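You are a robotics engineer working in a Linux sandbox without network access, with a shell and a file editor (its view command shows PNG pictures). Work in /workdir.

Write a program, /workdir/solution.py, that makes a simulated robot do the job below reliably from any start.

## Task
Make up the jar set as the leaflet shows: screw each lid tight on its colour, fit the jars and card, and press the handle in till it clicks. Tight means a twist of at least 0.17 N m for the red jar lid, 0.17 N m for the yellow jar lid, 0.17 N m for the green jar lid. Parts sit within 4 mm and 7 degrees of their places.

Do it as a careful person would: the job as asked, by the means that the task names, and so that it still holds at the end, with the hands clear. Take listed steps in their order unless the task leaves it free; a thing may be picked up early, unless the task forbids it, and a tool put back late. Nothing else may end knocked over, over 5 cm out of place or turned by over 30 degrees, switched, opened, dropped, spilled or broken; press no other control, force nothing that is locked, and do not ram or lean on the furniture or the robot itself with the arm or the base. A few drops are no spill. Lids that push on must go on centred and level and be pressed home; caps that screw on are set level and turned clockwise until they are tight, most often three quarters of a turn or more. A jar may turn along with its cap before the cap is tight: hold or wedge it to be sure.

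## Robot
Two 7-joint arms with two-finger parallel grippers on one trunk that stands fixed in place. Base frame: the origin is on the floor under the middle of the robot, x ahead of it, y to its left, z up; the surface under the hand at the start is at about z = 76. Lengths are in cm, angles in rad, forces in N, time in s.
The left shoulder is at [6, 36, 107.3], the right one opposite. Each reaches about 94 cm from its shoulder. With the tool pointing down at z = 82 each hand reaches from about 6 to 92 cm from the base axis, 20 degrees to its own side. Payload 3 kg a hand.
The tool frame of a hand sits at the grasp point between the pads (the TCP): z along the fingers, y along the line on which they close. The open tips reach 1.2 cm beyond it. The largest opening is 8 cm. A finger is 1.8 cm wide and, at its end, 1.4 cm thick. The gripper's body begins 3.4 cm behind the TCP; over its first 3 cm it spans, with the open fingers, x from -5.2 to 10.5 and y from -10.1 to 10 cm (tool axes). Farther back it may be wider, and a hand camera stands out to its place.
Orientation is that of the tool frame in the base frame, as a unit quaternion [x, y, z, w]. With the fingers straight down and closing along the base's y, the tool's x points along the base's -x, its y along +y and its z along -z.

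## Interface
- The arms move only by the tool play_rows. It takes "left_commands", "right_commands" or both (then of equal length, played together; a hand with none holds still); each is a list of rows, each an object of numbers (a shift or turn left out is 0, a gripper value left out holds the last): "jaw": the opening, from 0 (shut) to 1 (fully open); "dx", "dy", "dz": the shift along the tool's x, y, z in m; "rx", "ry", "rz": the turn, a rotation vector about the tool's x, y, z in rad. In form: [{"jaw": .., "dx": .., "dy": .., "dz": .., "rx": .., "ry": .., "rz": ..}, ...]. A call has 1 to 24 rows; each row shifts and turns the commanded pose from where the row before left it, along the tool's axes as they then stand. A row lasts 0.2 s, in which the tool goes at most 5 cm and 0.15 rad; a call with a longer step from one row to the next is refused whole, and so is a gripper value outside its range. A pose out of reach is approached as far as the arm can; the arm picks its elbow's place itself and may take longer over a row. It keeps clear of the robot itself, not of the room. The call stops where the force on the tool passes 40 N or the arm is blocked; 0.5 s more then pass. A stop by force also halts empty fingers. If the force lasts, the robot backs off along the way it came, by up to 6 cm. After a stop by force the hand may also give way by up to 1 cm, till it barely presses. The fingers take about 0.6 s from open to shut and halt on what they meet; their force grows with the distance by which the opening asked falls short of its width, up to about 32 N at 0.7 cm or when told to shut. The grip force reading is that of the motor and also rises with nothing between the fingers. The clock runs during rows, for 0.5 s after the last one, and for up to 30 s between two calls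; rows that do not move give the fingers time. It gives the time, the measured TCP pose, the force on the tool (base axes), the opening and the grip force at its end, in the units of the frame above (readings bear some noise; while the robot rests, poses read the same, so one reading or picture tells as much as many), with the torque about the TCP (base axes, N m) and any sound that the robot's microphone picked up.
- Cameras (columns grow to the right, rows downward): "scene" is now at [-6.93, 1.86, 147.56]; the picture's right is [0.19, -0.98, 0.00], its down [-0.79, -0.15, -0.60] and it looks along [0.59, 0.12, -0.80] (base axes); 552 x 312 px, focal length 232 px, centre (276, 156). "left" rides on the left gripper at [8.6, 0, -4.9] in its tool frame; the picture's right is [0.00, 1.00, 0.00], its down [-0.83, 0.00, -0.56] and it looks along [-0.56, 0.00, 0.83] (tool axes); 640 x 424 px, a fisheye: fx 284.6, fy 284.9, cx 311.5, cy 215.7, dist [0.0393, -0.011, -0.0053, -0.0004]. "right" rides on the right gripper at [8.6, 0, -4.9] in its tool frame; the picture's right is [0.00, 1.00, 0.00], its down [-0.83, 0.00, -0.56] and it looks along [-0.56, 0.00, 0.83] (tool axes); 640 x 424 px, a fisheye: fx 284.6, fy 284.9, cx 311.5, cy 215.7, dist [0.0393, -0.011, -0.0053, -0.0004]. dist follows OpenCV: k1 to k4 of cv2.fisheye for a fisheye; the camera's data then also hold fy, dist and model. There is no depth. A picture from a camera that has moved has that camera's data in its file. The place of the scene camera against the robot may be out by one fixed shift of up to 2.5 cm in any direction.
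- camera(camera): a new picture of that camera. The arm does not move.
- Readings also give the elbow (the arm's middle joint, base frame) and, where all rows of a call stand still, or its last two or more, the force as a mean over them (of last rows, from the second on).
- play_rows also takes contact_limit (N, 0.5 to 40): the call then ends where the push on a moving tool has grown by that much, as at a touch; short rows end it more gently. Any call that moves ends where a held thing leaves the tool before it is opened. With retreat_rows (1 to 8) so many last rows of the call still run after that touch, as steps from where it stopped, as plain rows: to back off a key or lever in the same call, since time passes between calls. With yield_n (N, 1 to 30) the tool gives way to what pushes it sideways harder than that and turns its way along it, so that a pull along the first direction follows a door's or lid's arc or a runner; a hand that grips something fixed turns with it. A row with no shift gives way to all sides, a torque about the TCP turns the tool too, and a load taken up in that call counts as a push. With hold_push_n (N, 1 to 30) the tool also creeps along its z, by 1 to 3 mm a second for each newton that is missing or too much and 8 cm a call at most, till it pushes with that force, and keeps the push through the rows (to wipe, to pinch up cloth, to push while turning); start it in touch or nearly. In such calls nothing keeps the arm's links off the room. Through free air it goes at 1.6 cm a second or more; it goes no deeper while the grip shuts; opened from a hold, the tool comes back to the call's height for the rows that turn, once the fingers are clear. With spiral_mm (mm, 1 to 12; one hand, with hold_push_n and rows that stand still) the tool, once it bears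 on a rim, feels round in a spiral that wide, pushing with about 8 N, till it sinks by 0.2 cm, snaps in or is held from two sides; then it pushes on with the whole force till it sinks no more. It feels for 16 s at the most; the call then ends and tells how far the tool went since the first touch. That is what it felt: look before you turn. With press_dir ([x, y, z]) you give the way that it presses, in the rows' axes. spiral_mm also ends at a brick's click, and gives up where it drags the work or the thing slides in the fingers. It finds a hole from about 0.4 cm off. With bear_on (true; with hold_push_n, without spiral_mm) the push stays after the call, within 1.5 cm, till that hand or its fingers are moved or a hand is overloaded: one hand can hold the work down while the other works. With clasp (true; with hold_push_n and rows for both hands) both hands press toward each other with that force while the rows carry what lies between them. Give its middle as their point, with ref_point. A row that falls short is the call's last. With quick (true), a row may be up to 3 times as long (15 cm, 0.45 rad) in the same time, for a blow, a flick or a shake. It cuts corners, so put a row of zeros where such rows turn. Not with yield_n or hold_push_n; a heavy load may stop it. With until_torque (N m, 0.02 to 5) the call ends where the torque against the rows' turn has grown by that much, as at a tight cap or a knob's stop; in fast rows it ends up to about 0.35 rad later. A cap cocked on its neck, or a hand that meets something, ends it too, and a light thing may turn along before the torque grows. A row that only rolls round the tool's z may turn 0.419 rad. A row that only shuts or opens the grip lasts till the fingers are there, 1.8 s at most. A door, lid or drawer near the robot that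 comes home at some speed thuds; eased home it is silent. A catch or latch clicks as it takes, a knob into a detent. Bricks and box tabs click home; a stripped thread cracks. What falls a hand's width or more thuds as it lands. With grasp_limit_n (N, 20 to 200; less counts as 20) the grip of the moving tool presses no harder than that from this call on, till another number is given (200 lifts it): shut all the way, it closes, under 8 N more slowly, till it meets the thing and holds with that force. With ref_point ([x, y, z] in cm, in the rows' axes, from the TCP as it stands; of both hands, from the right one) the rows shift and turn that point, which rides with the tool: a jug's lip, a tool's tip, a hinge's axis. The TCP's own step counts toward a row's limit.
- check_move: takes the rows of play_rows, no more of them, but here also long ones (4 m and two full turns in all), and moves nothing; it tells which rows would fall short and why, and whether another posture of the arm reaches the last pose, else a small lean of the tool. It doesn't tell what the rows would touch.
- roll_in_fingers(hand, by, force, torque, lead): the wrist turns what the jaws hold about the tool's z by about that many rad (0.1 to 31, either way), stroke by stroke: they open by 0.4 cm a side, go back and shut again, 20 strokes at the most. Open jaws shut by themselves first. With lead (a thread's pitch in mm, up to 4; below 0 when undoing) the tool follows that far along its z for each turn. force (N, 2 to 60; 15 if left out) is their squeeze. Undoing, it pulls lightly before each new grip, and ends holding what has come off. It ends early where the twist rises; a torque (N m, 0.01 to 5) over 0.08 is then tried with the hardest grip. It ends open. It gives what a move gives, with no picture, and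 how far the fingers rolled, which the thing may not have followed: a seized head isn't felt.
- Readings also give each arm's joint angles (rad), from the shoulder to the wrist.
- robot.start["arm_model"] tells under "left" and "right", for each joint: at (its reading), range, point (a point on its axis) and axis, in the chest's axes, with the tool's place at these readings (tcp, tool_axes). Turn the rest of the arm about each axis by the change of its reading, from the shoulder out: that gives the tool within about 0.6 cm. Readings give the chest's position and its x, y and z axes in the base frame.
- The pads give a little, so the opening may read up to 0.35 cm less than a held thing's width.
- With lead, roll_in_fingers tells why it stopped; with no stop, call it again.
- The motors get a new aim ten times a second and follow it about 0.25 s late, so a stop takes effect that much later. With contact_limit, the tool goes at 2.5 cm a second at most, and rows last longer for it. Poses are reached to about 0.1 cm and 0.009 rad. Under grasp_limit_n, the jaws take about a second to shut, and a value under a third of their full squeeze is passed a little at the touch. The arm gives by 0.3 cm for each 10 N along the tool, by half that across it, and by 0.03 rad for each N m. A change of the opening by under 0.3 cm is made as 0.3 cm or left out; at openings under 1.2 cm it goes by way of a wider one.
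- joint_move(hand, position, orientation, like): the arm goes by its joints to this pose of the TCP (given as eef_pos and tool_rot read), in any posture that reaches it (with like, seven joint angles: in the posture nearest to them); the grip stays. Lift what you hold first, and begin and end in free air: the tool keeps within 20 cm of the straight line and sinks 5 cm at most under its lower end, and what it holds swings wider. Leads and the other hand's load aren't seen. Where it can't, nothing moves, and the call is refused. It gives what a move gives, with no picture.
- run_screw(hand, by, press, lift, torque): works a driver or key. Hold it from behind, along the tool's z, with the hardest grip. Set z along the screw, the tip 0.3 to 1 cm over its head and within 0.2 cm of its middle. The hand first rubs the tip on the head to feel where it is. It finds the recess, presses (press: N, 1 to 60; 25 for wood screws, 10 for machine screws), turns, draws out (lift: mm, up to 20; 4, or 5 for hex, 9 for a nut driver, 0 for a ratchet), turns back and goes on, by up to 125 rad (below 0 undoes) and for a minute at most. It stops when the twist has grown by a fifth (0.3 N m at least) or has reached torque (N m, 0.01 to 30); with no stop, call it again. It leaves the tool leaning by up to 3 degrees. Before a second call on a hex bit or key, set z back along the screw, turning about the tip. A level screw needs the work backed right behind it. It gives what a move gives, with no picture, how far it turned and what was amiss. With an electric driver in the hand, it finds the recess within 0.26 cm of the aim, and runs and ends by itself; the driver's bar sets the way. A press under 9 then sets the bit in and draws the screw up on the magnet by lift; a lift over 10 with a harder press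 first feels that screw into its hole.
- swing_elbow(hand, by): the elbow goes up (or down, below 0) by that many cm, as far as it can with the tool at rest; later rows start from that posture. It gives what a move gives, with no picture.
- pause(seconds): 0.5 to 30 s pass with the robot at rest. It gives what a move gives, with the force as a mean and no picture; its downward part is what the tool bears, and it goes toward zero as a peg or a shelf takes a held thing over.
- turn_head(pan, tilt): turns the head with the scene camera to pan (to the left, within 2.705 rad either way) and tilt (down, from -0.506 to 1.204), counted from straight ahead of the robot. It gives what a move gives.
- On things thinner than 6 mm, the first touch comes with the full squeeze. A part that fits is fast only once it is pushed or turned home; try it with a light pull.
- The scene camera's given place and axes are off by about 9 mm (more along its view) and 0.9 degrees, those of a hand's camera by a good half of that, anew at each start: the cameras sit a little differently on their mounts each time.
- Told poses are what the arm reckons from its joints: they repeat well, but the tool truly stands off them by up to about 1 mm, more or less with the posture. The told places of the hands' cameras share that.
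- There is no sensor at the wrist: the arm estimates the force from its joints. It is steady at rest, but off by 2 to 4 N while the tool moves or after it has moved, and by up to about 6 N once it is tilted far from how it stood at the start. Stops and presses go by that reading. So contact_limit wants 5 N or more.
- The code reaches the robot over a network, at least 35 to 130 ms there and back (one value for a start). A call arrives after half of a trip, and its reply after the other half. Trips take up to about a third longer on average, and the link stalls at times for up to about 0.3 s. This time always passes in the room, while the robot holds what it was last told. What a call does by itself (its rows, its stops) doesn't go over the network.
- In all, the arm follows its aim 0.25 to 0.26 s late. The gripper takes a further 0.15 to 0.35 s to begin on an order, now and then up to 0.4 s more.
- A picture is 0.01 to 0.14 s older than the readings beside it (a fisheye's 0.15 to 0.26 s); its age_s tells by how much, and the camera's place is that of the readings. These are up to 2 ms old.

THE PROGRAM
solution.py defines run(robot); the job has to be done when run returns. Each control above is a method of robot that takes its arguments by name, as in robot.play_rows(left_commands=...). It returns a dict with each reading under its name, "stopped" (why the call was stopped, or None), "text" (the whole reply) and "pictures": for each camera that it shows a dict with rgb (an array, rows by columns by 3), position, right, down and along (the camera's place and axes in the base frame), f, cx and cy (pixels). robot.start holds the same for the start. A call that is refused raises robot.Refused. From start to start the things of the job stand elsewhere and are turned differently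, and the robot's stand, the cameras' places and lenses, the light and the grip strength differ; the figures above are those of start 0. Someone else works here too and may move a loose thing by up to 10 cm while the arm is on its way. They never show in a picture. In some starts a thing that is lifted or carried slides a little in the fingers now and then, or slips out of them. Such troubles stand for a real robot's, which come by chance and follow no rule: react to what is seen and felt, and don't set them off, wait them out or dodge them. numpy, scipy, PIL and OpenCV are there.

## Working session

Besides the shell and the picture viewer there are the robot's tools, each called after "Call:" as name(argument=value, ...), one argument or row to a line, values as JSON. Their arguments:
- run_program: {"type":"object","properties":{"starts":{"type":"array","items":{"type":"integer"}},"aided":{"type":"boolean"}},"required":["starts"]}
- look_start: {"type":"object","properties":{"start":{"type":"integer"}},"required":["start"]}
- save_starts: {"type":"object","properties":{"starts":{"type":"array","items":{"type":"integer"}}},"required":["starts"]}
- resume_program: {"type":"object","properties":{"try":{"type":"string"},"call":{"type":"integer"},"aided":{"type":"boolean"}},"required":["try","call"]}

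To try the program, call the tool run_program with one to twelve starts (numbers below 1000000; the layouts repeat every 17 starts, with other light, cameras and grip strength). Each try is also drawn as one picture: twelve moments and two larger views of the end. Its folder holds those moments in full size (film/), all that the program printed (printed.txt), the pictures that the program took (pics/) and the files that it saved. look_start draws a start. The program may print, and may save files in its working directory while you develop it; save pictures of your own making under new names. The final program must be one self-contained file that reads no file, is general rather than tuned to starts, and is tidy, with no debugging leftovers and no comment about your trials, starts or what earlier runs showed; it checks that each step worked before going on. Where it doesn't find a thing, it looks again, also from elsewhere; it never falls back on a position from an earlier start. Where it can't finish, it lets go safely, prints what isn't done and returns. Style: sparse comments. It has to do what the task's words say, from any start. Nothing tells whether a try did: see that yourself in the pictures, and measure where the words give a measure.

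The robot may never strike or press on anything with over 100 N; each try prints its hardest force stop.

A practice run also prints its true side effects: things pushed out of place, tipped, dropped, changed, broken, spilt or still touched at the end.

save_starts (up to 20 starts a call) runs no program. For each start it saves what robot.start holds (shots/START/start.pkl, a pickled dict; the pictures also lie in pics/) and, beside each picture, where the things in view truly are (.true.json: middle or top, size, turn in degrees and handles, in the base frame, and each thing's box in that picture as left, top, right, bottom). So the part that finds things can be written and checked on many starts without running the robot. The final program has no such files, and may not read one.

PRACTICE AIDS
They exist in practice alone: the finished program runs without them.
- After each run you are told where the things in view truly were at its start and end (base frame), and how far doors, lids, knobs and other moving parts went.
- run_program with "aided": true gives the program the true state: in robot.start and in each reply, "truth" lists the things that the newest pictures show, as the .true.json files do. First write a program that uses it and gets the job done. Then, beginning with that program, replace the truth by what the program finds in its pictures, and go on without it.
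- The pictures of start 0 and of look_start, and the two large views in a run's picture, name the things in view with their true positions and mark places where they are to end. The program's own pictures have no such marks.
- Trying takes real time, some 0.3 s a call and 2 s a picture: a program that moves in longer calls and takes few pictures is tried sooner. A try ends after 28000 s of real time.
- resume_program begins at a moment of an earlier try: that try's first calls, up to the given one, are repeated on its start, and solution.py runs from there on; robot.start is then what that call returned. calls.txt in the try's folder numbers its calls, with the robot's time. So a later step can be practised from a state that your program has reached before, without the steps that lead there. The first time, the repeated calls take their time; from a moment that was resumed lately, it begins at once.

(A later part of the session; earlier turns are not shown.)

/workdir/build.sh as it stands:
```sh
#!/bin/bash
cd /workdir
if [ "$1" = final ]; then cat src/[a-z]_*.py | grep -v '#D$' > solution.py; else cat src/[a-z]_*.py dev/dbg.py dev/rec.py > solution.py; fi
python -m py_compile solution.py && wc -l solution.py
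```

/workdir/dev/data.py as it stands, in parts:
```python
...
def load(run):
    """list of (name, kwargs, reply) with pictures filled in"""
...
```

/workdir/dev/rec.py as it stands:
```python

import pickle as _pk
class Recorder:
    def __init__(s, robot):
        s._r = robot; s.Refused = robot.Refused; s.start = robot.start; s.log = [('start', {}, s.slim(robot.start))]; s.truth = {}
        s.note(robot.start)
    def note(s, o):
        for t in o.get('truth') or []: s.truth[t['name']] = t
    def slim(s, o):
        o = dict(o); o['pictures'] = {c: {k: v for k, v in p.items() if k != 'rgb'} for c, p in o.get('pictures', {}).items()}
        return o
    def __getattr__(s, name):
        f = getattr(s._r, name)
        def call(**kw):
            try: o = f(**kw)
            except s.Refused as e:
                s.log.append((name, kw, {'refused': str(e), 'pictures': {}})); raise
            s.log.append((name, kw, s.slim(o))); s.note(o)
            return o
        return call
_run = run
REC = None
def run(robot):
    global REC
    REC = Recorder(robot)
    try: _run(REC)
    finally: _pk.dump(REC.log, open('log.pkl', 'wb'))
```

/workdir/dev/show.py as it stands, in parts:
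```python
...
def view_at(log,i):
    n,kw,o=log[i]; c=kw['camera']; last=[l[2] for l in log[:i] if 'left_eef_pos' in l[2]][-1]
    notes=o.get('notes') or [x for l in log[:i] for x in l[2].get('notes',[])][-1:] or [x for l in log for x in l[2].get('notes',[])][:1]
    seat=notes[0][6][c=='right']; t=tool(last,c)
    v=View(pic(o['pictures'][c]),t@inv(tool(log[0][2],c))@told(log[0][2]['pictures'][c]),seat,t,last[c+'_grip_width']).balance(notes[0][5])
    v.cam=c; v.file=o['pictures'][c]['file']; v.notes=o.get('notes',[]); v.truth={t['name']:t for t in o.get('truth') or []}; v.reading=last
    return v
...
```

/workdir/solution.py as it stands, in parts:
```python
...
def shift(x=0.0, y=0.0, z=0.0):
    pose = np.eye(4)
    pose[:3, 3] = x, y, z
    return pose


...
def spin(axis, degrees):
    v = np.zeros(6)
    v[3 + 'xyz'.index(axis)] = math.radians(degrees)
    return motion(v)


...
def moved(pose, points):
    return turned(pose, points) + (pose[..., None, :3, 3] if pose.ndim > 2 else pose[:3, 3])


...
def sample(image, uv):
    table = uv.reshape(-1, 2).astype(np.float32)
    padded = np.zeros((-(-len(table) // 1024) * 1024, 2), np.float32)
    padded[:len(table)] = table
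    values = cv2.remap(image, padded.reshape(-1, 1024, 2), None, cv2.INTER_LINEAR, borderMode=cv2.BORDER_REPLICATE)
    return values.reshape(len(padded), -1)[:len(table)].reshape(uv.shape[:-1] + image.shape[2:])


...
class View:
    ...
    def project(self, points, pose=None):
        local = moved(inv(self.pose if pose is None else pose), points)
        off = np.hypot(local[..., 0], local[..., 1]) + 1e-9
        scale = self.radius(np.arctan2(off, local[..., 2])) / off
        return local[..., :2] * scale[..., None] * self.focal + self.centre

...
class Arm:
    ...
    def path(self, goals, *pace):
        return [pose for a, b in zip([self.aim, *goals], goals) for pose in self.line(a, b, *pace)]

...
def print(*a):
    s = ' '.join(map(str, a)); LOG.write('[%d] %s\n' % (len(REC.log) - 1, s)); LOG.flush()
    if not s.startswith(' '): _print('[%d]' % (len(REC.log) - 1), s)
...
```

```bash
cd /workdir && ls -t tmp/*leaf* ; cat tmp/leaf3.py | head -40
```

```text
tmp/leaf3.py
tmp/leaf2.py
tmp/leaf.py
import sys; sys.path.insert(0,'/workdir/dev')
from show import *
best=None
for d in sorted(glob.glob('/workdir/runs/052*'))[:6]:
    log=load(d)
    for i,(n,kw,o) in enumerate(log[:150]):
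        if n!='camera': continue
        t={t['name']:t for t in o.get('truth') or []}.get('leaflet')
        if not t: continue
        v=view_at(log,i); P=shift(*t['centre'])@spin('y',24)
        ys,zs=np.meshgrid(np.linspace(26,-26,1040),np.linspace(16,-16,640))
        uv=v.project(moved(P,np.stack([0*ys,ys,zs],-1).reshape(-1,3))).reshape(640,1040,2)
        c=sample(v.clear,uv[::20,::20]).mean(); area=np.linalg.norm(uv[320,700]-uv[320,300])*np.linalg.norm(uv[500,520]-uv[100,520])
        if best is None or c**6*area>best[0]: best=(c**6*area,i,uv,v.file)
im=cv2.remap(cv2.imread(best[3]),best[2].astype(np.float32),None,cv2.INTER_CUBIC); cv2.imwrite('/workdir/tmp/a.png',im); print(best[:2],best[3])
```

```bash
cd /workdir && python3 tmp/leaf3.py
```

```text
(np.float64(699.8221976754822), 22) /workdir/runs/052_start2016/pics/028_right.png
```

View /workdir/tmp/a.png

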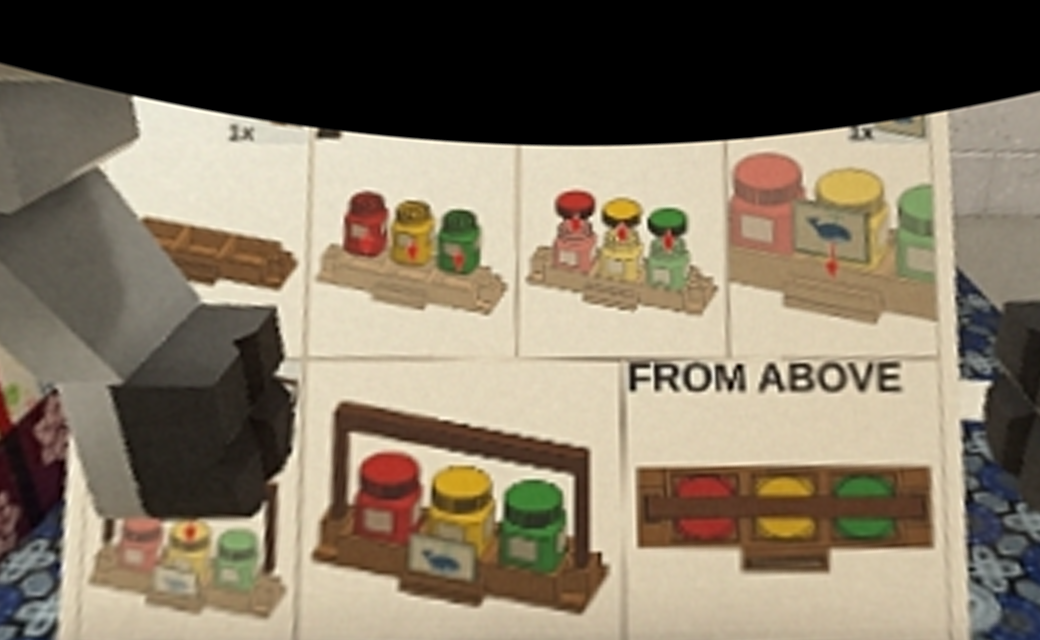

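```bash
cd /workdir && cat > tmp/leaf4.py <<'E'
import sys; sys.path.insert(0,'/workdir/dev')
from show import *
ims=[]
seen=set()
for d in sorted(glob.glob('/workdir/runs/05[027]*')):
    s=int(d.split('start')[-1])
    if s%17 in seen: continue
    try: log=load(d)
    except Exception: continue
    best=None
    for i,(n,kw,o) in enumerate(log[:60]):
        if n!='camera': continue
        t={t['name']:t for t in o.get('truth') or []}.get('leaflet')
        if not t: continue
        v=view_at(log,i); P=shift(*t['centre'])@spin('y',24)
        ys,zs=np.meshgrid(np.linspace(24,-24,288),np.linspace(12,-15,162))
        uv=v.project(moved(P,np.stack([0*ys,ys,zs],-1).reshape(-1,3))).reshape(162,288,2)
        c=sample(v.clear,uv[::6,::6]).mean(); area=np.linalg.norm(uv[80,200]-uv[80,80])*np.linalg.norm(uv[140,144]-uv[20,144])
        if best is None or c**6*area>best[0]: best=(c**6*area,i,uv,v.file)
    if best is None: continue
    seen.add(s%17)
    im=cv2.remap(cv2.imread(best[3]),best[2].astype(np.float32),None,cv2.INTER_CUBIC); cv2.putText(im,str(s%17),(2,14),0,0.5,(255,255,0),1); ims.append(im)
while len(ims)%4: ims.append(0*ims[0])
cv2.imwrite('/workdir/tmp/b.png',np.vstack([np.hstack(ims[i:i+4]) for i in range(0,len(ims),4)])); print(sorted(seen))
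E
python3 tmp/leaf4.py; ./build.sh final; grep -n "#D\|REC\|truth\|debug" solution.py; awk 'length>120' solution.py | wc -l; python3 -m pyflakes solution.py 2>&1 | head; md5sum solution.py; grep -n "print(" solution.py
```

```text
[0, 1, 2, 3, 4, 5, 6, 7, 8, 9, 10, 11, 12, 13, 14, 15, 16]
1890 solution.py
0
python3.13: No module named pyflakes
1af9e42da51599b5449babaaf7ecfc20  solution.py
1845:                print(f'{name}: {trouble}')
1871:            print(f'{name}: {trouble}')
1885:                print(f'The {arm.name} hand is not clear: {trouble}')
1886:        print('Not done: ' + ', '.join(name for _, name in steps) if steps else 'The set is made up.')
```

View /workdir/tmp/b.png

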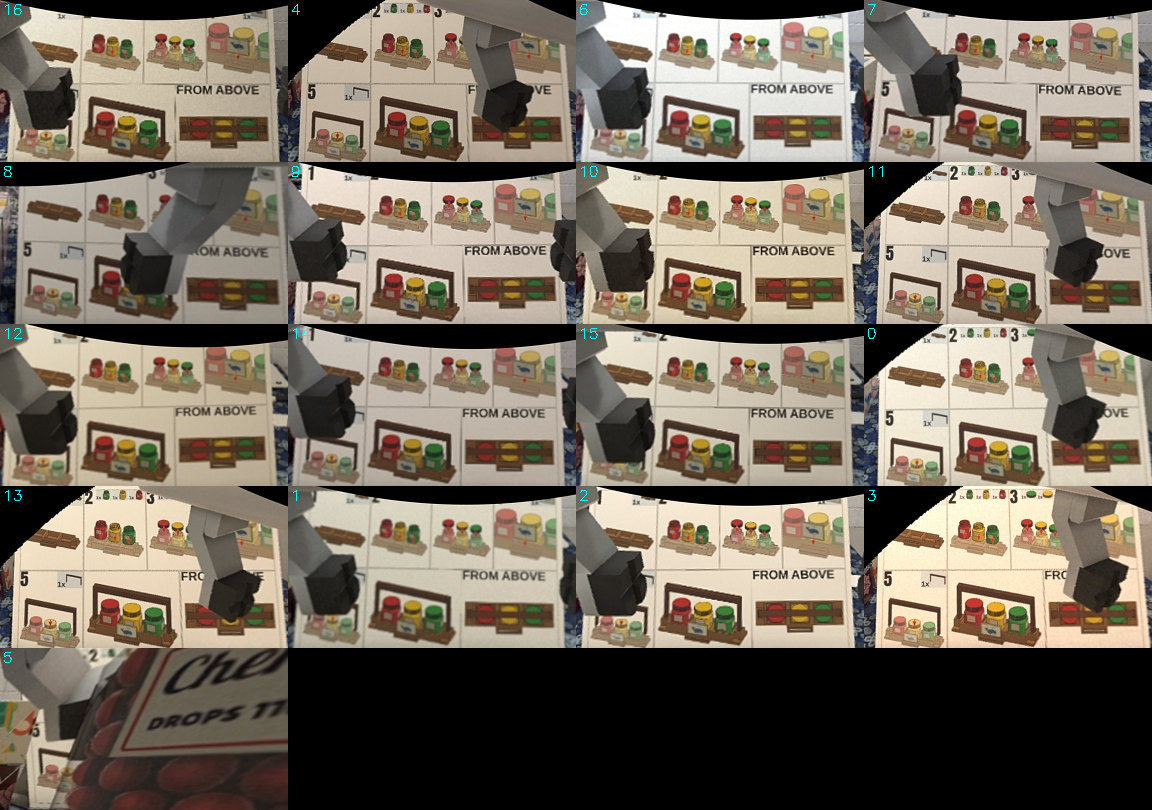

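```bash
cd /workdir && cp -r src src_064
```

```text
(no output)
```

Call:
run_program(
  starts=[8000,8001,8002,8003,8004,8005,8006,8007,8008,8009,8010,8012],
)

```text
start 8000: the program ran to its end; ended at 665 s after 463 calls; force stops 0; side effects: none; picture: runs/064_start8000/film.png
truly, at the start (base frame, cm): wooden jar carrier middle [61.4, 6.4, 78.4], turned -180.0 degrees; red sweet jar middle [68.6, 28.7, 80.5], turned -157.0 degrees; yellow sweet jar middle [44.6, 28.6, 80.3], turned 143.0 degrees; green sweet jar middle [52.9, 47.2, 80.5], turned 164.0 degrees; whale card middle [70.0, -10.0, 79.7], turned -90.0 degrees; red jar lid middle [47.6, -5.9, 77.7], turned -39.0 degrees; yellow jar lid middle [43.9, 3.9, 77.3], turned 13.0 degrees; green jar lid middle [60.5, -12.5, 77.7], turned 35.0 degrees; carrying handle middle [61.5, -21.5, 83.8], turned 0.0 degrees; handle holder middle [61.5, -21.5, 77.9], turned 0.0 degrees; gift with a red bow middle [86.0, 40.7, 85.9], turned -89.0 degrees; beige work board middle [60.5, 11.0, 76.4], turned -90.0 degrees; slotted block middle [70.0, -10.0, 77.7], turned -90.0 degrees; maroon gift middle [86.1, 40.9, 79.2], turned -90.0 degrees; leaflet middle [87.5, 6.0, 89.3], turned -90.0 degrees
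truly, at the end (base frame, cm): wooden jar carrier middle [61.5, 5.7, 78.4], turned 170.0 degrees; red sweet jar middle [67.8, 3.7, 81.3], turned 169.0 degrees; yellow sweet jar middle [61.3, 4.8, 81.3], turned 79.0 degrees; green sweet jar middle [54.8, 5.9, 81.3], turned 168.0 degrees; whale card middle [62.2, 9.2, 80.0], turned 170.0 degrees; red jar lid middle [67.8, 3.7, 84.5], turned -95.0 degrees; yellow jar lid middle [61.3, 4.8, 84.5], turned -66.0 degrees; green jar lid middle [54.8, 5.9, 84.5], turned 97.0 degrees; carrying handle middle [61.3, 4.8, 84.1], turned -10.0 degrees
The set is made up.

start 8001: the program ran to its end; ended at 706 s after 483 calls; force stops 0; side effects: none; picture: runs/064_start8001/film.png
truly, at the start (base frame, cm): wooden jar carrier middle [66.0, 20.5, 78.4], turned 66.0 degrees; red sweet jar middle [63.3, 37.7, 80.5], turned -166.0 degrees; yellow sweet jar middle [64.6, 47.9, 80.5], turned 6.0 degrees; green sweet jar middle [47.5, 25.4, 80.5], turned 165.0 degrees; whale card middle [70.0, -10.0, 79.7], turned -90.0 degrees; red jar lid middle [62.2, -1.9, 77.7], turned -32.0 degrees; yellow jar lid middle [52.9, 1.9, 77.7], turned 161.0 degrees; green jar lid middle [44.6, -8.6, 77.4], turned 14.0 degrees; carrying handle middle [61.5, -21.5, 83.8], turned 0.0 degrees; handle holder middle [61.5, -21.5, 77.9], turned 0.0 degrees; slotted block middle [70.0, -10.0, 77.7], turned -90.0 degrees; beige work board middle [60.5, 11.0, 76.4], turned -90.0 degrees; gift with a red bow middle [86.0, 40.7, 85.9], turned -89.0 degrees
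truly, at the end (base frame, cm): wooden jar carrier middle [66.4, 20.1, 78.4], turned 45.0 degrees; red sweet jar middle [61.1, 16.1, 81.3], turned 134.0 degrees; yellow sweet jar middle [65.7, 20.7, 81.3], turned -48.0 degrees; green sweet jar middle [70.3, 25.5, 81.3], turned 133.0 degrees; whale card middle [68.9, 17.6, 80.0], turned 45.0 degrees; red jar lid middle [61.1, 16.1, 84.5], turned -136.0 degrees; yellow jar lid middle [65.7, 20.7, 84.5], turned 67.0 degrees; green jar lid middle [70.3, 25.5, 84.5], turned 33.0 degrees; carrying handle middle [65.7, 20.8, 84.1], turned 45.0 degrees
truly, parts that move: upper blank right front tab turns from 90 (shut) to 0 (open) degrees: -0 at the start, -0 to -0 on the way, -0 at the end
red jar: the red jar is not where it was seen
The set is made up.

start 8002: the program ran to its end; ended at 656 s after 462 calls; force stops 0; side effects: none; picture: runs/064_start8002/film.png
truly, at the start (base frame, cm): wooden jar carrier middle [57.8, 3.4, 78.4], turned -90.0 degrees; red sweet jar middle [45.4, 37.8, 80.5], turned -172.0 degrees; yellow sweet jar middle [59.7, 22.3, 80.5], turned 63.0 degrees; green sweet jar middle [42.0, 30.3, 80.5], turned 81.0 degrees; whale card middle [64.2, -17.6, 79.7], turned -90.0 degrees; red jar lid middle [52.1, -21.4, 77.7], turned -160.0 degrees; yellow jar lid middle [41.6, -12.5, 77.7], turned 92.0 degrees; green jar lid middle [46.3, -1.9, 77.7], turned 96.0 degrees; carrying handle middle [55.7, -29.1, 83.8], turned 0.0 degrees; gift with a red bow middle [81.0, 35.7, 85.9], turned -89.0 degrees; leaflet middle [82.3, 2.9, 89.3], turned -87.0 degrees; beige work board middle [54.7, 3.4, 76.4], turned -90.0 degrees; handle holder middle [55.7, -29.1, 77.9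], turned 0.0 degrees; maroon gift middle [81.1, 35.9, 79.2], turned -90.0 degrees; slotted block middle [64.2, -17.6, 77.7], turned -90.0 degrees; gift with a pink bow middle [100.3, 35.5, 85.9], turned -91.0 degrees
truly, at the end (base frame, cm): wooden jar carrier middle [58.5, 3.3, 78.4], turned -102.0 degrees; red sweet jar middle [60.7, 9.6, 81.3], turned 167.0 degrees; yellow sweet jar middle [59.4, 3.2, 81.3], turned 77.0 degrees; green sweet jar middle [58.1, -3.3, 81.3], turned 77.0 degrees; whale card middle [55.0, 4.1, 80.0], turned -102.0 degrees; red jar lid middle [60.7, 9.6, 84.5], turned 149.0 degrees; yellow jar lid middle [59.4, 3.2, 84.5], turned 23.0 degrees; green jar lid middle [58.1, -3.3, 84.5], turned -30.0 degrees; carrying handle middle [59.4, 3.1, 84.1], turned 79.0 degrees; handle holder middle [55.7, -29.1, 77.9], turned 0.0 degrees
The set is made up.

start 8003: the program ran to its end; ended at 745 s after 495 calls; force stops 0; side effects: none; picture: runs/064_start8003/film.png
truly, at the start (base frame, cm): wooden jar carrier middle [63.6, 6.0, 78.4], turned -90.0 degrees; red sweet jar middle [72.2, 22.8, 80.5], turned 105.0 degrees; yellow sweet jar middle [52.4, 4.4, 80.5], turned 157.0 degrees; green sweet jar middle [44.1, 25.7, 80.2], turned -77.0 degrees; whale card middle [70.0, -15.0, 79.7], turned -90.0 degrees; red jar lid middle [44.1, 0.0, 77.3], turned -133.0 degrees; yellow jar lid middle [47.5, 13.7, 77.7], turned 39.0 degrees; green jar lid middle [49.0, -8.1, 77.7], turned 7.0 degrees; carrying handle middle [61.5, -26.5, 83.8], turned 0.0 degrees; handle holder middle [61.5, -26.5, 77.9], turned 0.0 degrees; slotted block middle [70.0, -15.0, 77.7], turned -90.0 degrees; beige work board middle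 [60.5, 6.0, 76.4], turned -90.0 degrees; gift with a red bow middle [86.0, 35.7, 85.9], turned -89.0 degrees; leaflet middle [87.5, 1.0, 89.3], turned -90.0 degrees
truly, at the end (base frame, cm): wooden jar carrier middle [63.1, 6.0, 78.4], turned -95.0 degrees; red sweet jar middle [64.7, 12.5, 81.3], turned 82.0 degrees; yellow sweet jar middle [64.1, 5.9, 81.3], turned 173.0 degrees; green sweet jar middle [63.4, -0.7, 81.3], turned -97.0 degrees; whale card middle [59.5, 6.4, 80.0], turned -95.0 degrees; red jar lid middle [64.7, 12.5, 84.5], turned 124.0 degrees; yellow jar lid middle [64.1, 5.9, 84.5], turned -44.0 degrees; green jar lid middle [63.4, -0.7, 84.5], turned -69.0 degrees; carrying handle middle [64.1, 5.9, 84.1], turned 85.0 degrees; handle holder middle [61.5, -26.5, 77.9], turned 0.0 degrees
yellow jar: it slipped from the fingers
The set is made up.

start 8004: the program ran to its end; ended at 746 s after 486 calls; force stops 0; side effects: none; picture: runs/064_start8004/film.png
truly, at the start (base frame, cm): wooden jar carrier middle [45.7, 18.9, 78.4], turned 89.0 degrees; red sweet jar middle [63.9, 32.6, 80.5], turned 160.0 degrees; yellow sweet jar middle [66.6, 22.4, 80.5], turned 116.0 degrees; green sweet jar middle [67.8, 48.8, 80.5], turned -69.0 degrees; whale card middle [70.0, -5.0, 79.7], turned -90.0 degrees; red jar lid middle [59.6, 11.7, 77.7], turned 18.0 degrees; yellow jar lid middle [56.5, 4.2, 77.7], turned -80.0 degrees; green jar lid middle [53.0, -6.0, 77.7], turned -118.0 degrees; carrying handle middle [61.5, -16.5, 83.8], turned 0.0 degrees; handle holder middle [61.5, -16.5, 77.9], turned 0.0 degrees; beige work board middle [60.5, 16.0, 76.4], turned -90.0 degrees; slotted block middle [70.0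, -5.0, 77.7], turned -90.0 degrees
truly, at the end (base frame, cm): wooden jar carrier middle [54.4, 39.3, 78.4], turned 72.0 degrees; red sweet jar middle [51.5, 33.3, 81.3], turned 161.0 degrees; yellow sweet jar middle [53.5, 39.6, 81.3], turned 70.0 degrees; green sweet jar middle [55.5, 45.8, 81.3], turned 159.0 degrees; whale card middle [57.8, 38.3, 80.0], turned 72.0 degrees; red jar lid middle [51.5, 33.3, 84.5], turned -55.0 degrees; yellow jar lid middle [53.5, 39.6, 84.5], turned -150.0 degrees; green jar lid middle [55.5, 45.8, 84.5], turned -180.0 degrees; carrying handle middle [53.5, 39.6, 84.1], turned 72.0 degrees
truly, parts that move: upper blank right front tab turns from 90 (shut) to 0 (open) degrees: -0 at the start, -0 to -0 on the way, -0 at the end
The set is made up.

start 8005: the program ran to its end; ended at 763 s after 503 calls; force stops 0; side effects: none; picture: runs/064_start8005/film.png
truly, at the start (base frame, cm): wooden jar carrier middle [60.8, 14.6, 78.4], turned 24.0 degrees; red sweet jar middle [47.1, 42.0, 80.5], turned -132.0 degrees; yellow sweet jar middle [55.6, 31.9, 80.5], turned 39.0 degrees; green sweet jar middle [65.9, 52.0, 80.5], turned -179.0 degrees; whale card middle [70.4, -4.8, 79.7], turned -90.0 degrees; red jar lid middle [53.4, -7.3, 77.7], turned -90.0 degrees; yellow jar lid middle [61.4, -3.8, 77.7], turned -90.0 degrees; green jar lid middle [45.1, -1.8, 77.4], turned 122.0 degrees; carrying handle middle [61.9, -16.3, 83.8], turned 0.0 degrees; handle holder middle [61.9, -16.3, 77.9], turned 0.0 degrees; slotted block middle [70.4, -4.8, 77.7], turned -90.0 degrees; beige work board middle [60.9, 16.2, 76.4], turned -90.0 degrees
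truly, at the end (base frame, cm): wooden jar carrier middle [60.8, 14.8, 78.4], turned 21.0 degrees; red sweet jar middle [54.3, 13.3, 81.3], turned -160.0 degrees; yellow sweet jar middle [60.5, 15.6, 81.3], turned 19.0 degrees; green sweet jar middle [66.7, 18.1, 81.3], turned -161.0 degrees; whale card middle [62.1, 11.5, 80.0], turned 21.0 degrees; red jar lid middle [54.3, 13.3, 84.5], turned 170.0 degrees; yellow jar lid middle [60.5, 15.6, 84.5], turned 110.0 degrees; green jar lid middle [66.7, 18.1, 84.5], turned 74.0 degrees; carrying handle middle [60.5, 15.7, 84.1], turned 21.0 degrees
truly, parts that move: upper blank right front tab turns from 90 (shut) to 0 (open) degrees: -0 at the start, -0 to -0 on the way, -0 at the end; lower blank right front tab turns from 90 (shut) to 0 (open) degrees: -0 at the start, -0 to -0 on the way, -0 at the end
The set is made up.

start 8006: the program ran to its end; ended at 738 s after 507 calls; force stops 0; side effects: none; picture: runs/064_start8006/film.png
truly, at the start (base frame, cm): wooden jar carrier middle [66.9, 8.0, 78.4], turned -175.0 degrees; red sweet jar middle [55.2, 46.0, 80.5], turned -81.0 degrees; yellow sweet jar middle [74.1, 45.6, 80.5], turned 55.0 degrees; green sweet jar middle [66.6, 49.1, 80.5], turned -180.0 degrees; whale card middle [75.2, -8.7, 79.7], turned -90.0 degrees; red jar lid middle [49.4, 2.4, 77.3], turned 71.0 degrees; yellow jar lid middle [58.6, 18.1, 77.7], turned -123.0 degrees; green jar lid middle [54.1, -5.6, 77.7], turned -64.0 degrees; carrying handle middle [66.7, -20.2, 83.8], turned 0.0 degrees; handle holder middle [66.7, -20.2, 77.9], turned 0.0 degrees; beige work board middle [65.7, 12.3, 76.4], turned -90.0 degrees; slotted block middle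 [75.2, -8.7, 77.7], turned -90.0 degrees; gift with a red bow middle [91.0, 40.7, 85.9], turned -89.0 degrees
truly, at the end (base frame, cm): wooden jar carrier middle [63.9, 8.0, 78.4], turned -163.0 degrees; red sweet jar middle [70.5, 9.0, 81.3], turned 105.0 degrees; yellow sweet jar middle [64.2, 7.1, 81.3], turned 112.0 degrees; green sweet jar middle [57.8, 5.2, 81.3], turned -165.0 degrees; whale card middle [63.0, 11.4, 80.0], turned -163.0 degrees; red jar lid middle [70.5, 9.0, 84.5], turned 78.0 degrees; yellow jar lid middle [64.2, 7.1, 84.5], turned -109.0 degrees; green jar lid middle [57.8, 5.2, 84.5], turned -112.0 degrees; carrying handle middle [64.2, 7.1, 84.1], turned 17.0 degrees
truly, parts that move: upper blank right front tab turns from 90 (shut) to 0 (open) degrees: -0 at the start, -0 to -0 on the way, -0 at the end; lower blank right front tab turns from 90 (shut) to 0 (open) degrees: -0 at the start, -0 to -0 on the way, -0 at the end; upper blank front wall turns from 90 (shut) to 0 (open) degrees: 0 at the start, 0 to 0 on the way, 0 at the end
red jar: it slipped from the fingers
red jar: it slipped from the fingers
The set is made up.

start 8007: the program ran to its end; ended at 738 s after 483 calls; force stops 0; side effects: none; picture: runs/064_start8007/film.png
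truly, at the start (base frame, cm): wooden jar carrier middle [53.3, 7.9, 78.4], turned -90.0 degrees; red sweet jar middle [52.3, 28.0, 80.5], turned -107.0 degrees; yellow sweet jar middle [42.7, 1.1, 80.5], turned 119.0 degrees; green sweet jar middle [36.5, 39.6, 80.5], turned -97.0 degrees; whale card middle [59.8, -13.1, 79.7], turned -90.0 degrees; red jar lid middle [52.0, -12.6, 77.7], turned 91.0 degrees; yellow jar lid middle [41.6, 9.5, 77.7], turned 118.0 degrees; green jar lid middle [34.5, -5.5, 77.4], turned 179.0 degrees; carrying handle middle [51.3, -24.6, 83.8], turned 0.0 degrees; handle holder middle [51.3, -24.6, 77.9], turned 0.0 degrees; gift with a red bow middle [76.0, 35.7, 85.9], turned -89.0 degrees; slotted block middle [59.8, -13.1, 77.7], turned -90.0 degrees; leaflet middle [76.5, -0.9, 89.3], turned -89.0 degrees; maroon gift middle [76.1, 35.9, 79.2], turned -90.0 degrees; beige work board middle [50.3, 7.9, 76.4], turned -90.0 degrees
truly, at the end (base frame, cm): wooden jar carrier middle [53.6, 8.4, 78.4], turned -97.0 degrees; red sweet jar middle [55.3, 14.8, 81.3], turned -99.0 degrees; yellow sweet jar middle [54.5, 8.3, 81.3], turned 81.0 degrees; green sweet jar middle [53.7, 1.8, 81.3], turned 171.0 degrees; whale card middle [50.2, 8.9, 80.0], turned -97.0 degrees; red jar lid middle [55.3, 14.8, 84.5], turned 92.0 degrees; yellow jar lid middle [54.5, 8.3, 84.5], turned 10.0 degrees; green jar lid middle [53.7, 1.8, 84.5], turned 73.0 degrees; carrying handle middle [54.5, 8.3, 84.1], turned 83.0 degrees; handle holder middle [51.3, -24.5, 77.9], turned 0.0 degrees
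card: it does not sit in its place
The set is made up.

start 8008: the program ran to its end; ended at 676 s after 464 calls; force stops 0; side effects: none; picture: runs/064_start8008/film.png
truly, at the start (base frame, cm): wooden jar carrier middle [67.8, 21.8, 78.4], turned -179.0 degrees; red sweet jar middle [80.7, 44.9, 80.5], turned 110.0 degrees; yellow sweet jar middle [72.0, 4.4, 80.5], turned 155.0 degrees; green sweet jar middle [82.1, 34.8, 80.5], turned -31.0 degrees; whale card middle [80.0, -10.0, 79.7], turned -90.0 degrees; red jar lid middle [55.1, -13.2, 77.5], turned 148.0 degrees; yellow jar lid middle [58.2, -1.1, 77.7], turned -179.0 degrees; green jar lid middle [54.5, 10.2, 77.4], turned -57.0 degrees; carrying handle middle [71.5, -21.5, 83.8], turned 0.0 degrees; beige work board middle [70.5, 11.0, 76.4], turned -90.0 degrees; handle holder middle [71.5, -21.5, 77.9], turned 0.0 degrees; slotted block middle [80.0, -10.0, 77.7], turned -90.0 degrees; gift with a red bow middle [96.0, 40.7, 85.9], turned -89.0 degrees
truly, at the end (base frame, cm): wooden jar carrier middle [67.2, 9.5, 78.4], turned -137.0 degrees; red sweet jar middle [72.7, 13.3, 81.3], turned 133.0 degrees; yellow sweet jar middle [67.9, 8.8, 81.3], turned -132.0 degrees; green sweet jar middle [63.0, 4.3, 81.3], turned 42.0 degrees; whale card middle [64.8, 12.0, 80.0], turned -137.0 degrees; red jar lid middle [72.7, 13.3, 84.5], turned 133.0 degrees; yellow jar lid middle [67.9, 8.8, 84.5], turned 164.0 degrees; green jar lid middle [63.0, 4.3, 84.5], turned -91.0 degrees; carrying handle middle [67.9, 8.8, 84.1], turned 43.0 degrees
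truly, parts that move: upper blank right front tab turns from 90 (shut) to 0 (open) degrees: -0 at the start, -0 to -0 on the way, -0 at the end
The set is made up.

start 8009: the program ran to its end; ended at 673 s after 461 calls; force stops 0; side effects: none; picture: runs/064_start8009/film.png
truly, at the start (base frame, cm): wooden jar carrier middle [68.7, 9.3, 78.4], turned -90.0 degrees; red sweet jar middle [66.9, 33.0, 80.5], turned -155.0 degrees; yellow sweet jar middle [52.9, 27.6, 80.5], turned -63.0 degrees; green sweet jar middle [76.5, 33.8, 80.5], turned -63.0 degrees; whale card middle [75.1, -11.8, 79.7], turned -90.0 degrees; red jar lid middle [57.1, 3.5, 77.7], turned -50.0 degrees; yellow jar lid middle [49.4, 2.7, 77.3], turned -6.0 degrees; green jar lid middle [50.3, -14.9, 77.5], turned -86.0 degrees; carrying handle middle [66.6, -23.2, 83.8], turned 0.0 degrees; beige work board middle [65.6, 9.3, 76.4], turned -90.0 degrees; handle holder middle [66.6, -23.2, 77.9], turned 0.0 degrees; gift with a red bow middle [91.0, 40.7, 85.9], turned -89.0 degrees; leaflet middle [91.8, 4.8, 89.3], turned -89.0 degrees; slotted block middle [75.1, -11.8, 77.7], turned -90.0 degrees; maroon gift middle [91.1, 40.9, 79.2], turned -91.0 degrees
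truly, at the end (base frame, cm): wooden jar carrier middle [69.0, 9.3, 78.4], turned -94.0 degrees; red sweet jar middle [70.4, 15.9, 81.3], turned 173.0 degrees; yellow sweet jar middle [69.9, 9.3, 81.3], turned -96.0 degrees; green sweet jar middle [69.4, 2.7, 81.3], turned 174.0 degrees; whale card middle [65.5, 9.7, 80.0], turned -94.0 degrees; red jar lid middle [70.4, 15.9, 84.5], turned -172.0 degrees; yellow jar lid middle [69.9, 9.3, 84.5], turned -108.0 degrees; green jar lid middle [69.4, 2.7, 84.5], turned 164.0 degrees; carrying handle middle [69.9, 9.3, 84.1], turned 86.0 degrees
The set is made up.

start 8010: the program ran to its end; ended at 674 s after 458 calls; force stops 0; side effects: none; picture: runs/064_start8010/film.png
truly, at the start (base frame, cm): wooden jar carrier middle [46.0, 17.8, 78.4], turned 167.0 degrees; red sweet jar middle [37.4, 40.8, 80.5], turned 87.0 degrees; yellow sweet jar middle [42.4, 33.2, 80.5], turned 75.0 degrees; green sweet jar middle [57.9, 40.2, 80.5], turned 50.0 degrees; whale card middle [59.1, -3.7, 79.7], turned -90.0 degrees; red jar lid middle [34.3, 1.4, 77.5], turned 42.0 degrees; yellow jar lid middle [55.7, 29.3, 77.7], turned 32.0 degrees; green jar lid middle [46.7, -0.2, 77.7], turned -101.0 degrees; carrying handle middle [50.5, -15.1, 83.8], turned 0.0 degrees; slotted block middle [59.1, -3.7, 77.7], turned -90.0 degrees; leaflet middle [76.3, 11.7, 89.3], turned -89.0 degrees; gift with a red bow middle [76.0, 45.7, 85.9], turned -89.0 degrees; handle holder middle [50.5, -15.1, 77.9], turned 0.0 degrees; beige work board middle [49.8, 17.4, 76.4], turned -90.0 degrees; maroon gift middle [76.1, 45.9, 79.2], turned -90.0 degrees; gift tag middle [92.0, -18.0, 76.0], turned -99.0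 degrees
truly, at the end (base frame, cm): wooden jar carrier middle [46.3, 17.9, 78.4], turned 162.0 degrees; red sweet jar middle [52.3, 14.9, 81.3], turned 69.0 degrees; yellow sweet jar middle [46.0, 17.0, 81.3], turned 70.0 degrees; green sweet jar middle [39.7, 19.0, 81.3], turned -20.0 degrees; whale card middle [47.5, 21.3, 80.0], turned 162.0 degrees; red jar lid middle [52.3, 14.9, 84.5], turned -12.0 degrees; yellow jar lid middle [46.0, 17.0, 84.5], turned -75.0 degrees; green jar lid middle [39.7, 19.0, 84.5], turned -177.0 degrees; carrying handle middle [46.0, 17.0, 84.1], turned -18.0 degrees; beige work board middle [49.9, 17.3, 76.4], turned -90.0 degrees
truly, parts that move: upper blank right front tab turns from 90 (shut) to 0 (open) degrees: -0 at the start, -0 to -0 on the way, -0 at the end
The set is made up.

start 8012: the program ran to its end; ended at 690 s after 330 calls; force stops 0; side effects: none; picture: runs/064_start8012/film.png
truly, at the start (base frame, cm): wooden jar carrier middle [69.9, 16.9, 78.4], turned -5.0 degrees; red sweet jar middle [60.9, 58.8, 78.5], turned -156.0 degrees; yellow sweet jar middle [62.8, 29.3, 80.5], turned 36.0 degrees; green sweet jar middle [76.9, 34.2, 80.5], turned -138.0 degrees; whale card middle [80.0, -5.0, 79.7], turned -90.0 degrees; red jar lid middle [60.0, 5.4, 77.7], turned 175.0 degrees; yellow jar lid middle [68.9, 0.0, 77.7], turned 36.0 degrees; green jar lid middle [54.5, -8.4, 77.4], turned 35.0 degrees; carrying handle middle [71.5, -16.5, 83.8], turned 0.0 degrees; beige work board middle [70.5, 16.0, 76.4], turned -90.0 degrees; handle holder middle [71.5, -16.5, 77.9], turned 0.0 degrees
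truly, at the end (base frame, cm): wooden jar carrier middle [69.9, 16.9, 78.4], turned -5.0 degrees; red sweet jar middle [60.5, 46.0, 79.4], turned -150.0 degrees; yellow sweet jar middle [62.8, 29.3, 80.5], turned 36.0 degrees; green sweet jar middle [76.9, 34.2, 80.5], turned -138.0 degrees; whale card middle [80.0, -5.0, 79.7], turned -90.0 degrees; red jar lid middle [60.0, 5.4, 77.7], turned 175.0 degrees; yellow jar lid middle [68.9, 0.0, 77.7], turned 36.0 degrees; green jar lid middle [54.5, -8.4, 77.4], turned 35.0 degrees; carrying handle middle [71.5, -16.5, 83.8], turned 0.0 degrees
truly, parts that move: upper blank right front tab turns from 90 (shut) to 0 (open) degrees: -0 at the start, -0 to -0 on the way, -0 at the end; lower blank right front tab turns from 90 (shut) to 0 (open) degrees: -0 at the start, -0 to -0 on the way, -0 at the end
red jar: it slipped from the fingers
red jar: it had fallen over
red jar: the red jar is not where it was seen
red jar: the red jar is not where it was seen
red jar: the red jar is not where it was seen
red jar: the red jar is not where it was seen
red jar: the red jar is not where it was seen
red jar: the red jar is not where it was seen
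red jar: the red jar is not where it was seen
red jar: the red jar is not where it was seen
red jar: the red jar is not where it was seen
red jar: the red jar is not where it was seen
Not done: red jar, yellow jar, green jar, red lid, yellow lid, green lid, card, handle
```

View /workdir/runs/064_start8012/film.png

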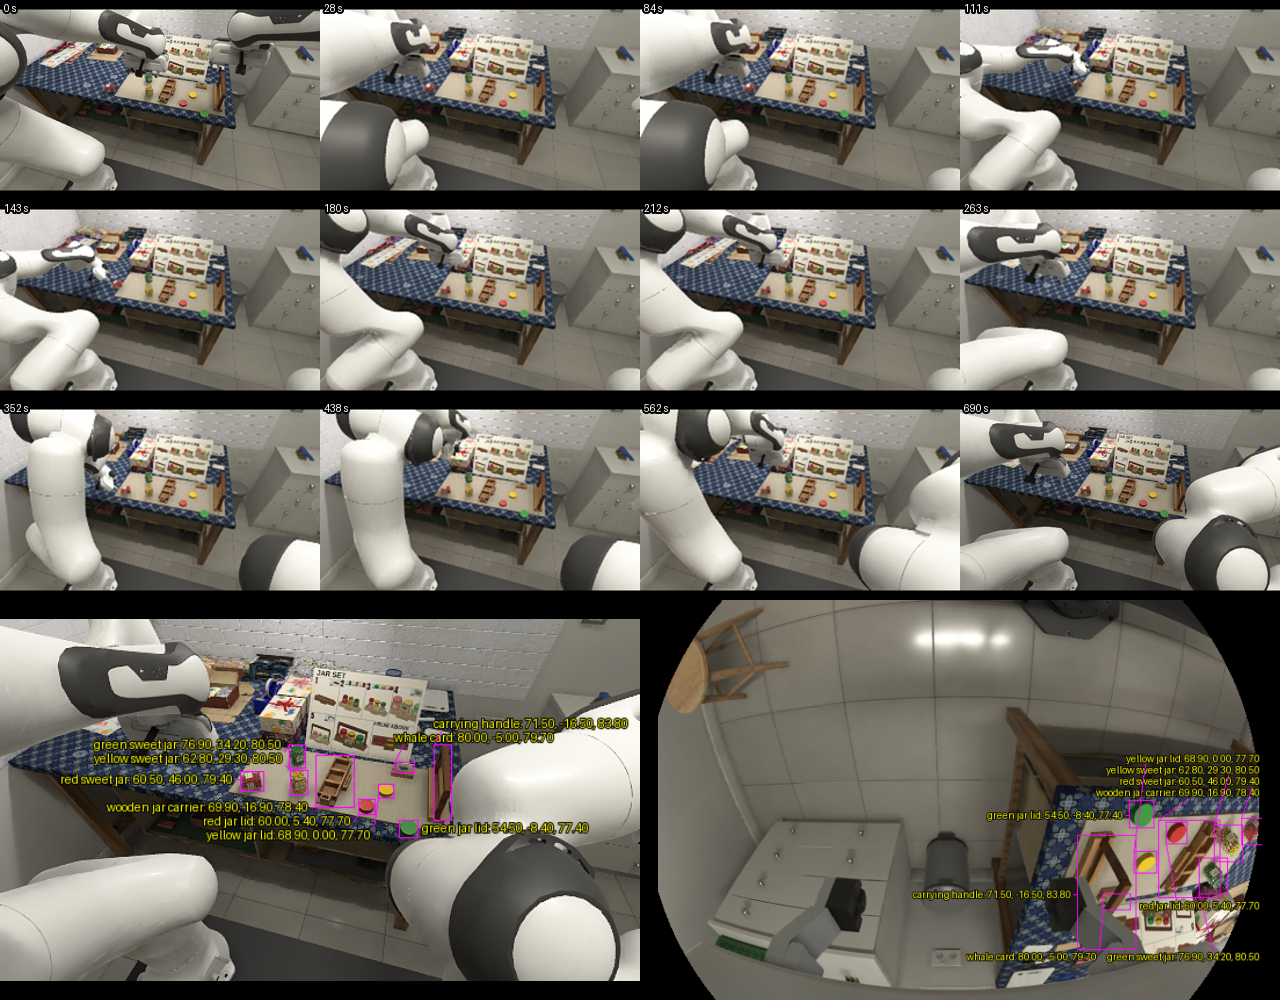

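```bash
cd /workdir && ./build.sh && cat dev/rec.py && cat dev/show.py | head -70 && awk '{printf "%s:%s ", $1, substr($4,1,4)}' runs/064_start8012/calls.txt | cut -c1-1500
```

```text
1962 solution.py

import pickle as _pk
class Recorder:
    def __init__(s, robot):
        s._r = robot; s.Refused = robot.Refused; s.start = robot.start; s.log = [('start', {}, s.slim(robot.start))]; s.truth = {}
        s.note(robot.start)
    def note(s, o):
        for t in o.get('truth') or []: s.truth[t['name']] = t
    def slim(s, o):
        o = dict(o); o['pictures'] = {c: {k: v for k, v in p.items() if k != 'rgb'} for c, p in o.get('pictures', {}).items()}
        return o
    def __getattr__(s, name):
        f = getattr(s._r, name)
        def call(**kw):
            try: o = f(**kw)
            except s.Refused as e:
                s.log.append((name, kw, {'refused': str(e), 'pictures': {}})); raise
            s.log.append((name, kw, s.slim(o))); s.note(o)
            return o
        return call
_run = run
REC = None
def run(robot):
    global REC
    REC = Recorder(robot)
    try: _run(REC)
    finally: _pk.dump(REC.log, open('log.pkl', 'wb'))
"""show.py run cols scale call...  : pictures taken at these calls, with the fits noted there"""
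import sys,glob; sys.path.insert(0,'/workdir/dev')
from vis import *
for f in ('d_arm','e_parts'): exec(compile(open(f'/workdir/src/{f}.py').read(), f, 'exec'))
def rundir(r): return glob.glob('/workdir/runs/'+r+'*')[0] if not os.path.isdir(r) else r
def view_at(log,i):
    n,kw,o=log[i]; c=kw['camera']; last=[l[2] for l in log[:i] if 'left_eef_pos' in l[2]][-1]
    notes=o.get('notes') or [x for l in log[:i] for x in l[2].get('notes',[])][-1:] or [x for l in log for x in l[2].get('notes',[])][:1]
    seat=notes[0][6][c=='right']; t=tool(last,c)
    v=View(pic(o['pictures'][c]),t@inv(tool(log[0][2],c))@told(log[0][2]['pictures'][c]),seat,t,last[c+'_grip_width']).balance(notes[0][5])
    v.cam=c; v.file=o['pictures'][c]['file']; v.notes=o.get('notes',[]); v.truth={t['name']:t for t in o.get('truth') or []}; v.reading=last
    return v
if __name__=='__main__':
    log=load(rundir(sys.argv[1])); cols=int(sys.argv[2]); sc=float(sys.argv[3]); I=[]
    for i in map(int,sys.argv[4:]):
        while log[i][0]!='camera': i-=1
        v=view_at(log,i); im=np.ascontiguousarray(draw(v,[(PARTS[n[1]].shape,n[3] if n[3] is not None else n[2]) for n in v.notes],sc))
        cv2.putText(im,str(i),(5,18),0,.6,(255,255,0),2); I.append(im)
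    save([I[k:k+cols] for k in range(0,len(I),cols)])
1:play 2:paus 3:play 4:paus 5:came 6:play 7:paus 8:came 9:play 10:paus 11:came 12:play 13:paus 14:came 15:play 16:paus 17:play 18:paus 19:came 20:play 21:paus 22:came 23:play 24:paus 25:came 26:play 27:paus 28:came 29:play 30:play 31:paus 32:chec 33:play 34:play 35:paus 36:came 37:play 38:play 39:play 40:play 41:play 42:paus 43:play 44:play 45:paus 46:play 47:paus 48:came 49:play 50:paus 51:came 52:play 53:play 54:paus 55:came 56:chec 57:play 58:play 59:paus 60:came 61:play 62:play 63:play 64:play 65:paus 66:came 67:play 68:paus 69:play 70:play 71:play 72:paus 73:paus 74:play 75:play 76:paus 77:play 78:paus 79:came 80:play 81:paus 82:came 83:play 84:play 85:paus 86:came 87:chec 88:play 89:paus 90:came 91:paus 92:play 93:play 94:paus 95:play 96:paus 97:came 98:play 99:paus 100:came 101:play 102:play 103:paus 104:came 105:chec 106:play 107:paus 108:came 109:paus 110:play 111:play 112:paus 113:play 114:play 115:paus 116:came 117:play 118:paus 119:came 120:play 121:paus 122:came 123:play 124:paus 125:came 126:play 127:paus 128:join 129:paus 130:play 131:paus 132:came 133:play 134:paus 135:came 136:play 137:paus 138:came 139:play 140:paus 141:came 142:play 143:play 144:paus 145:chec 146:play 147:paus 148:came 149:paus 150:play 151:play 152:paus 153:play 154:paus 155:came 156:play 157:paus 158:came 159:play 160:play 161:paus 162:came 163:chec 164:play 165:paus 166:came 167:paus 168:play 169:play 170:paus 171:play 172:paus 173:came 174:play 175:paus 176:came 177:play 178:play 179:pa
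```

Call:
run_program(
  starts=[8012],
  aided=true,
)

```text
start 8012: the program ran to its end; ended at 852 s after 565 calls; force stops 0; side effects: none; picture: runs/065_start8012/film.png
truly, at the start (base frame, cm): wooden jar carrier middle [69.9, 16.9, 78.4], turned -5.0 degrees; red sweet jar middle [60.9, 58.8, 78.5], turned -156.0 degrees; yellow sweet jar middle [62.8, 29.3, 80.5], turned 36.0 degrees; green sweet jar middle [76.9, 34.2, 80.5], turned -138.0 degrees; whale card middle [80.0, -5.0, 79.7], turned -90.0 degrees; red jar lid middle [60.0, 5.4, 77.7], turned 175.0 degrees; yellow jar lid middle [68.9, 0.0, 77.7], turned 36.0 degrees; green jar lid middle [54.5, -8.4, 77.4], turned 35.0 degrees; carrying handle middle [71.5, -16.5, 83.8], turned 0.0 degrees; beige work board middle [70.5, 16.0, 76.4], turned -90.0 degrees; handle holder middle [71.5, -16.5, 77.9], turned 0.0 degrees
truly, at the end (base frame, cm): wooden jar carrier middle [67.1, 13.3, 78.4], turned 9.0 degrees; red sweet jar middle [60.5, 13.3, 81.3], turned 93.0 degrees; yellow sweet jar middle [66.9, 14.3, 81.3], turned 98.0 degrees; green sweet jar middle [73.5, 15.3, 81.3], turned -172.0 degrees; whale card middle [67.6, 9.9, 80.0], turned 9.0 degrees; red jar lid middle [60.5, 13.3, 84.5], turned 111.0 degrees; yellow jar lid middle [66.9, 14.3, 84.5], turned -15.0 degrees; green jar lid middle [73.5, 15.3, 84.5], turned -3.0 degrees; carrying handle middle [67.0, 14.3, 84.1], turned 9.0 degrees
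truly, parts that move: upper blank right front tab turns from 90 (shut) to 0 (open) degrees: -0 at the start, -0 to -0 on the way, -0 at the end
[471] card: it does not go into its slot
[565] The set is made up.
```

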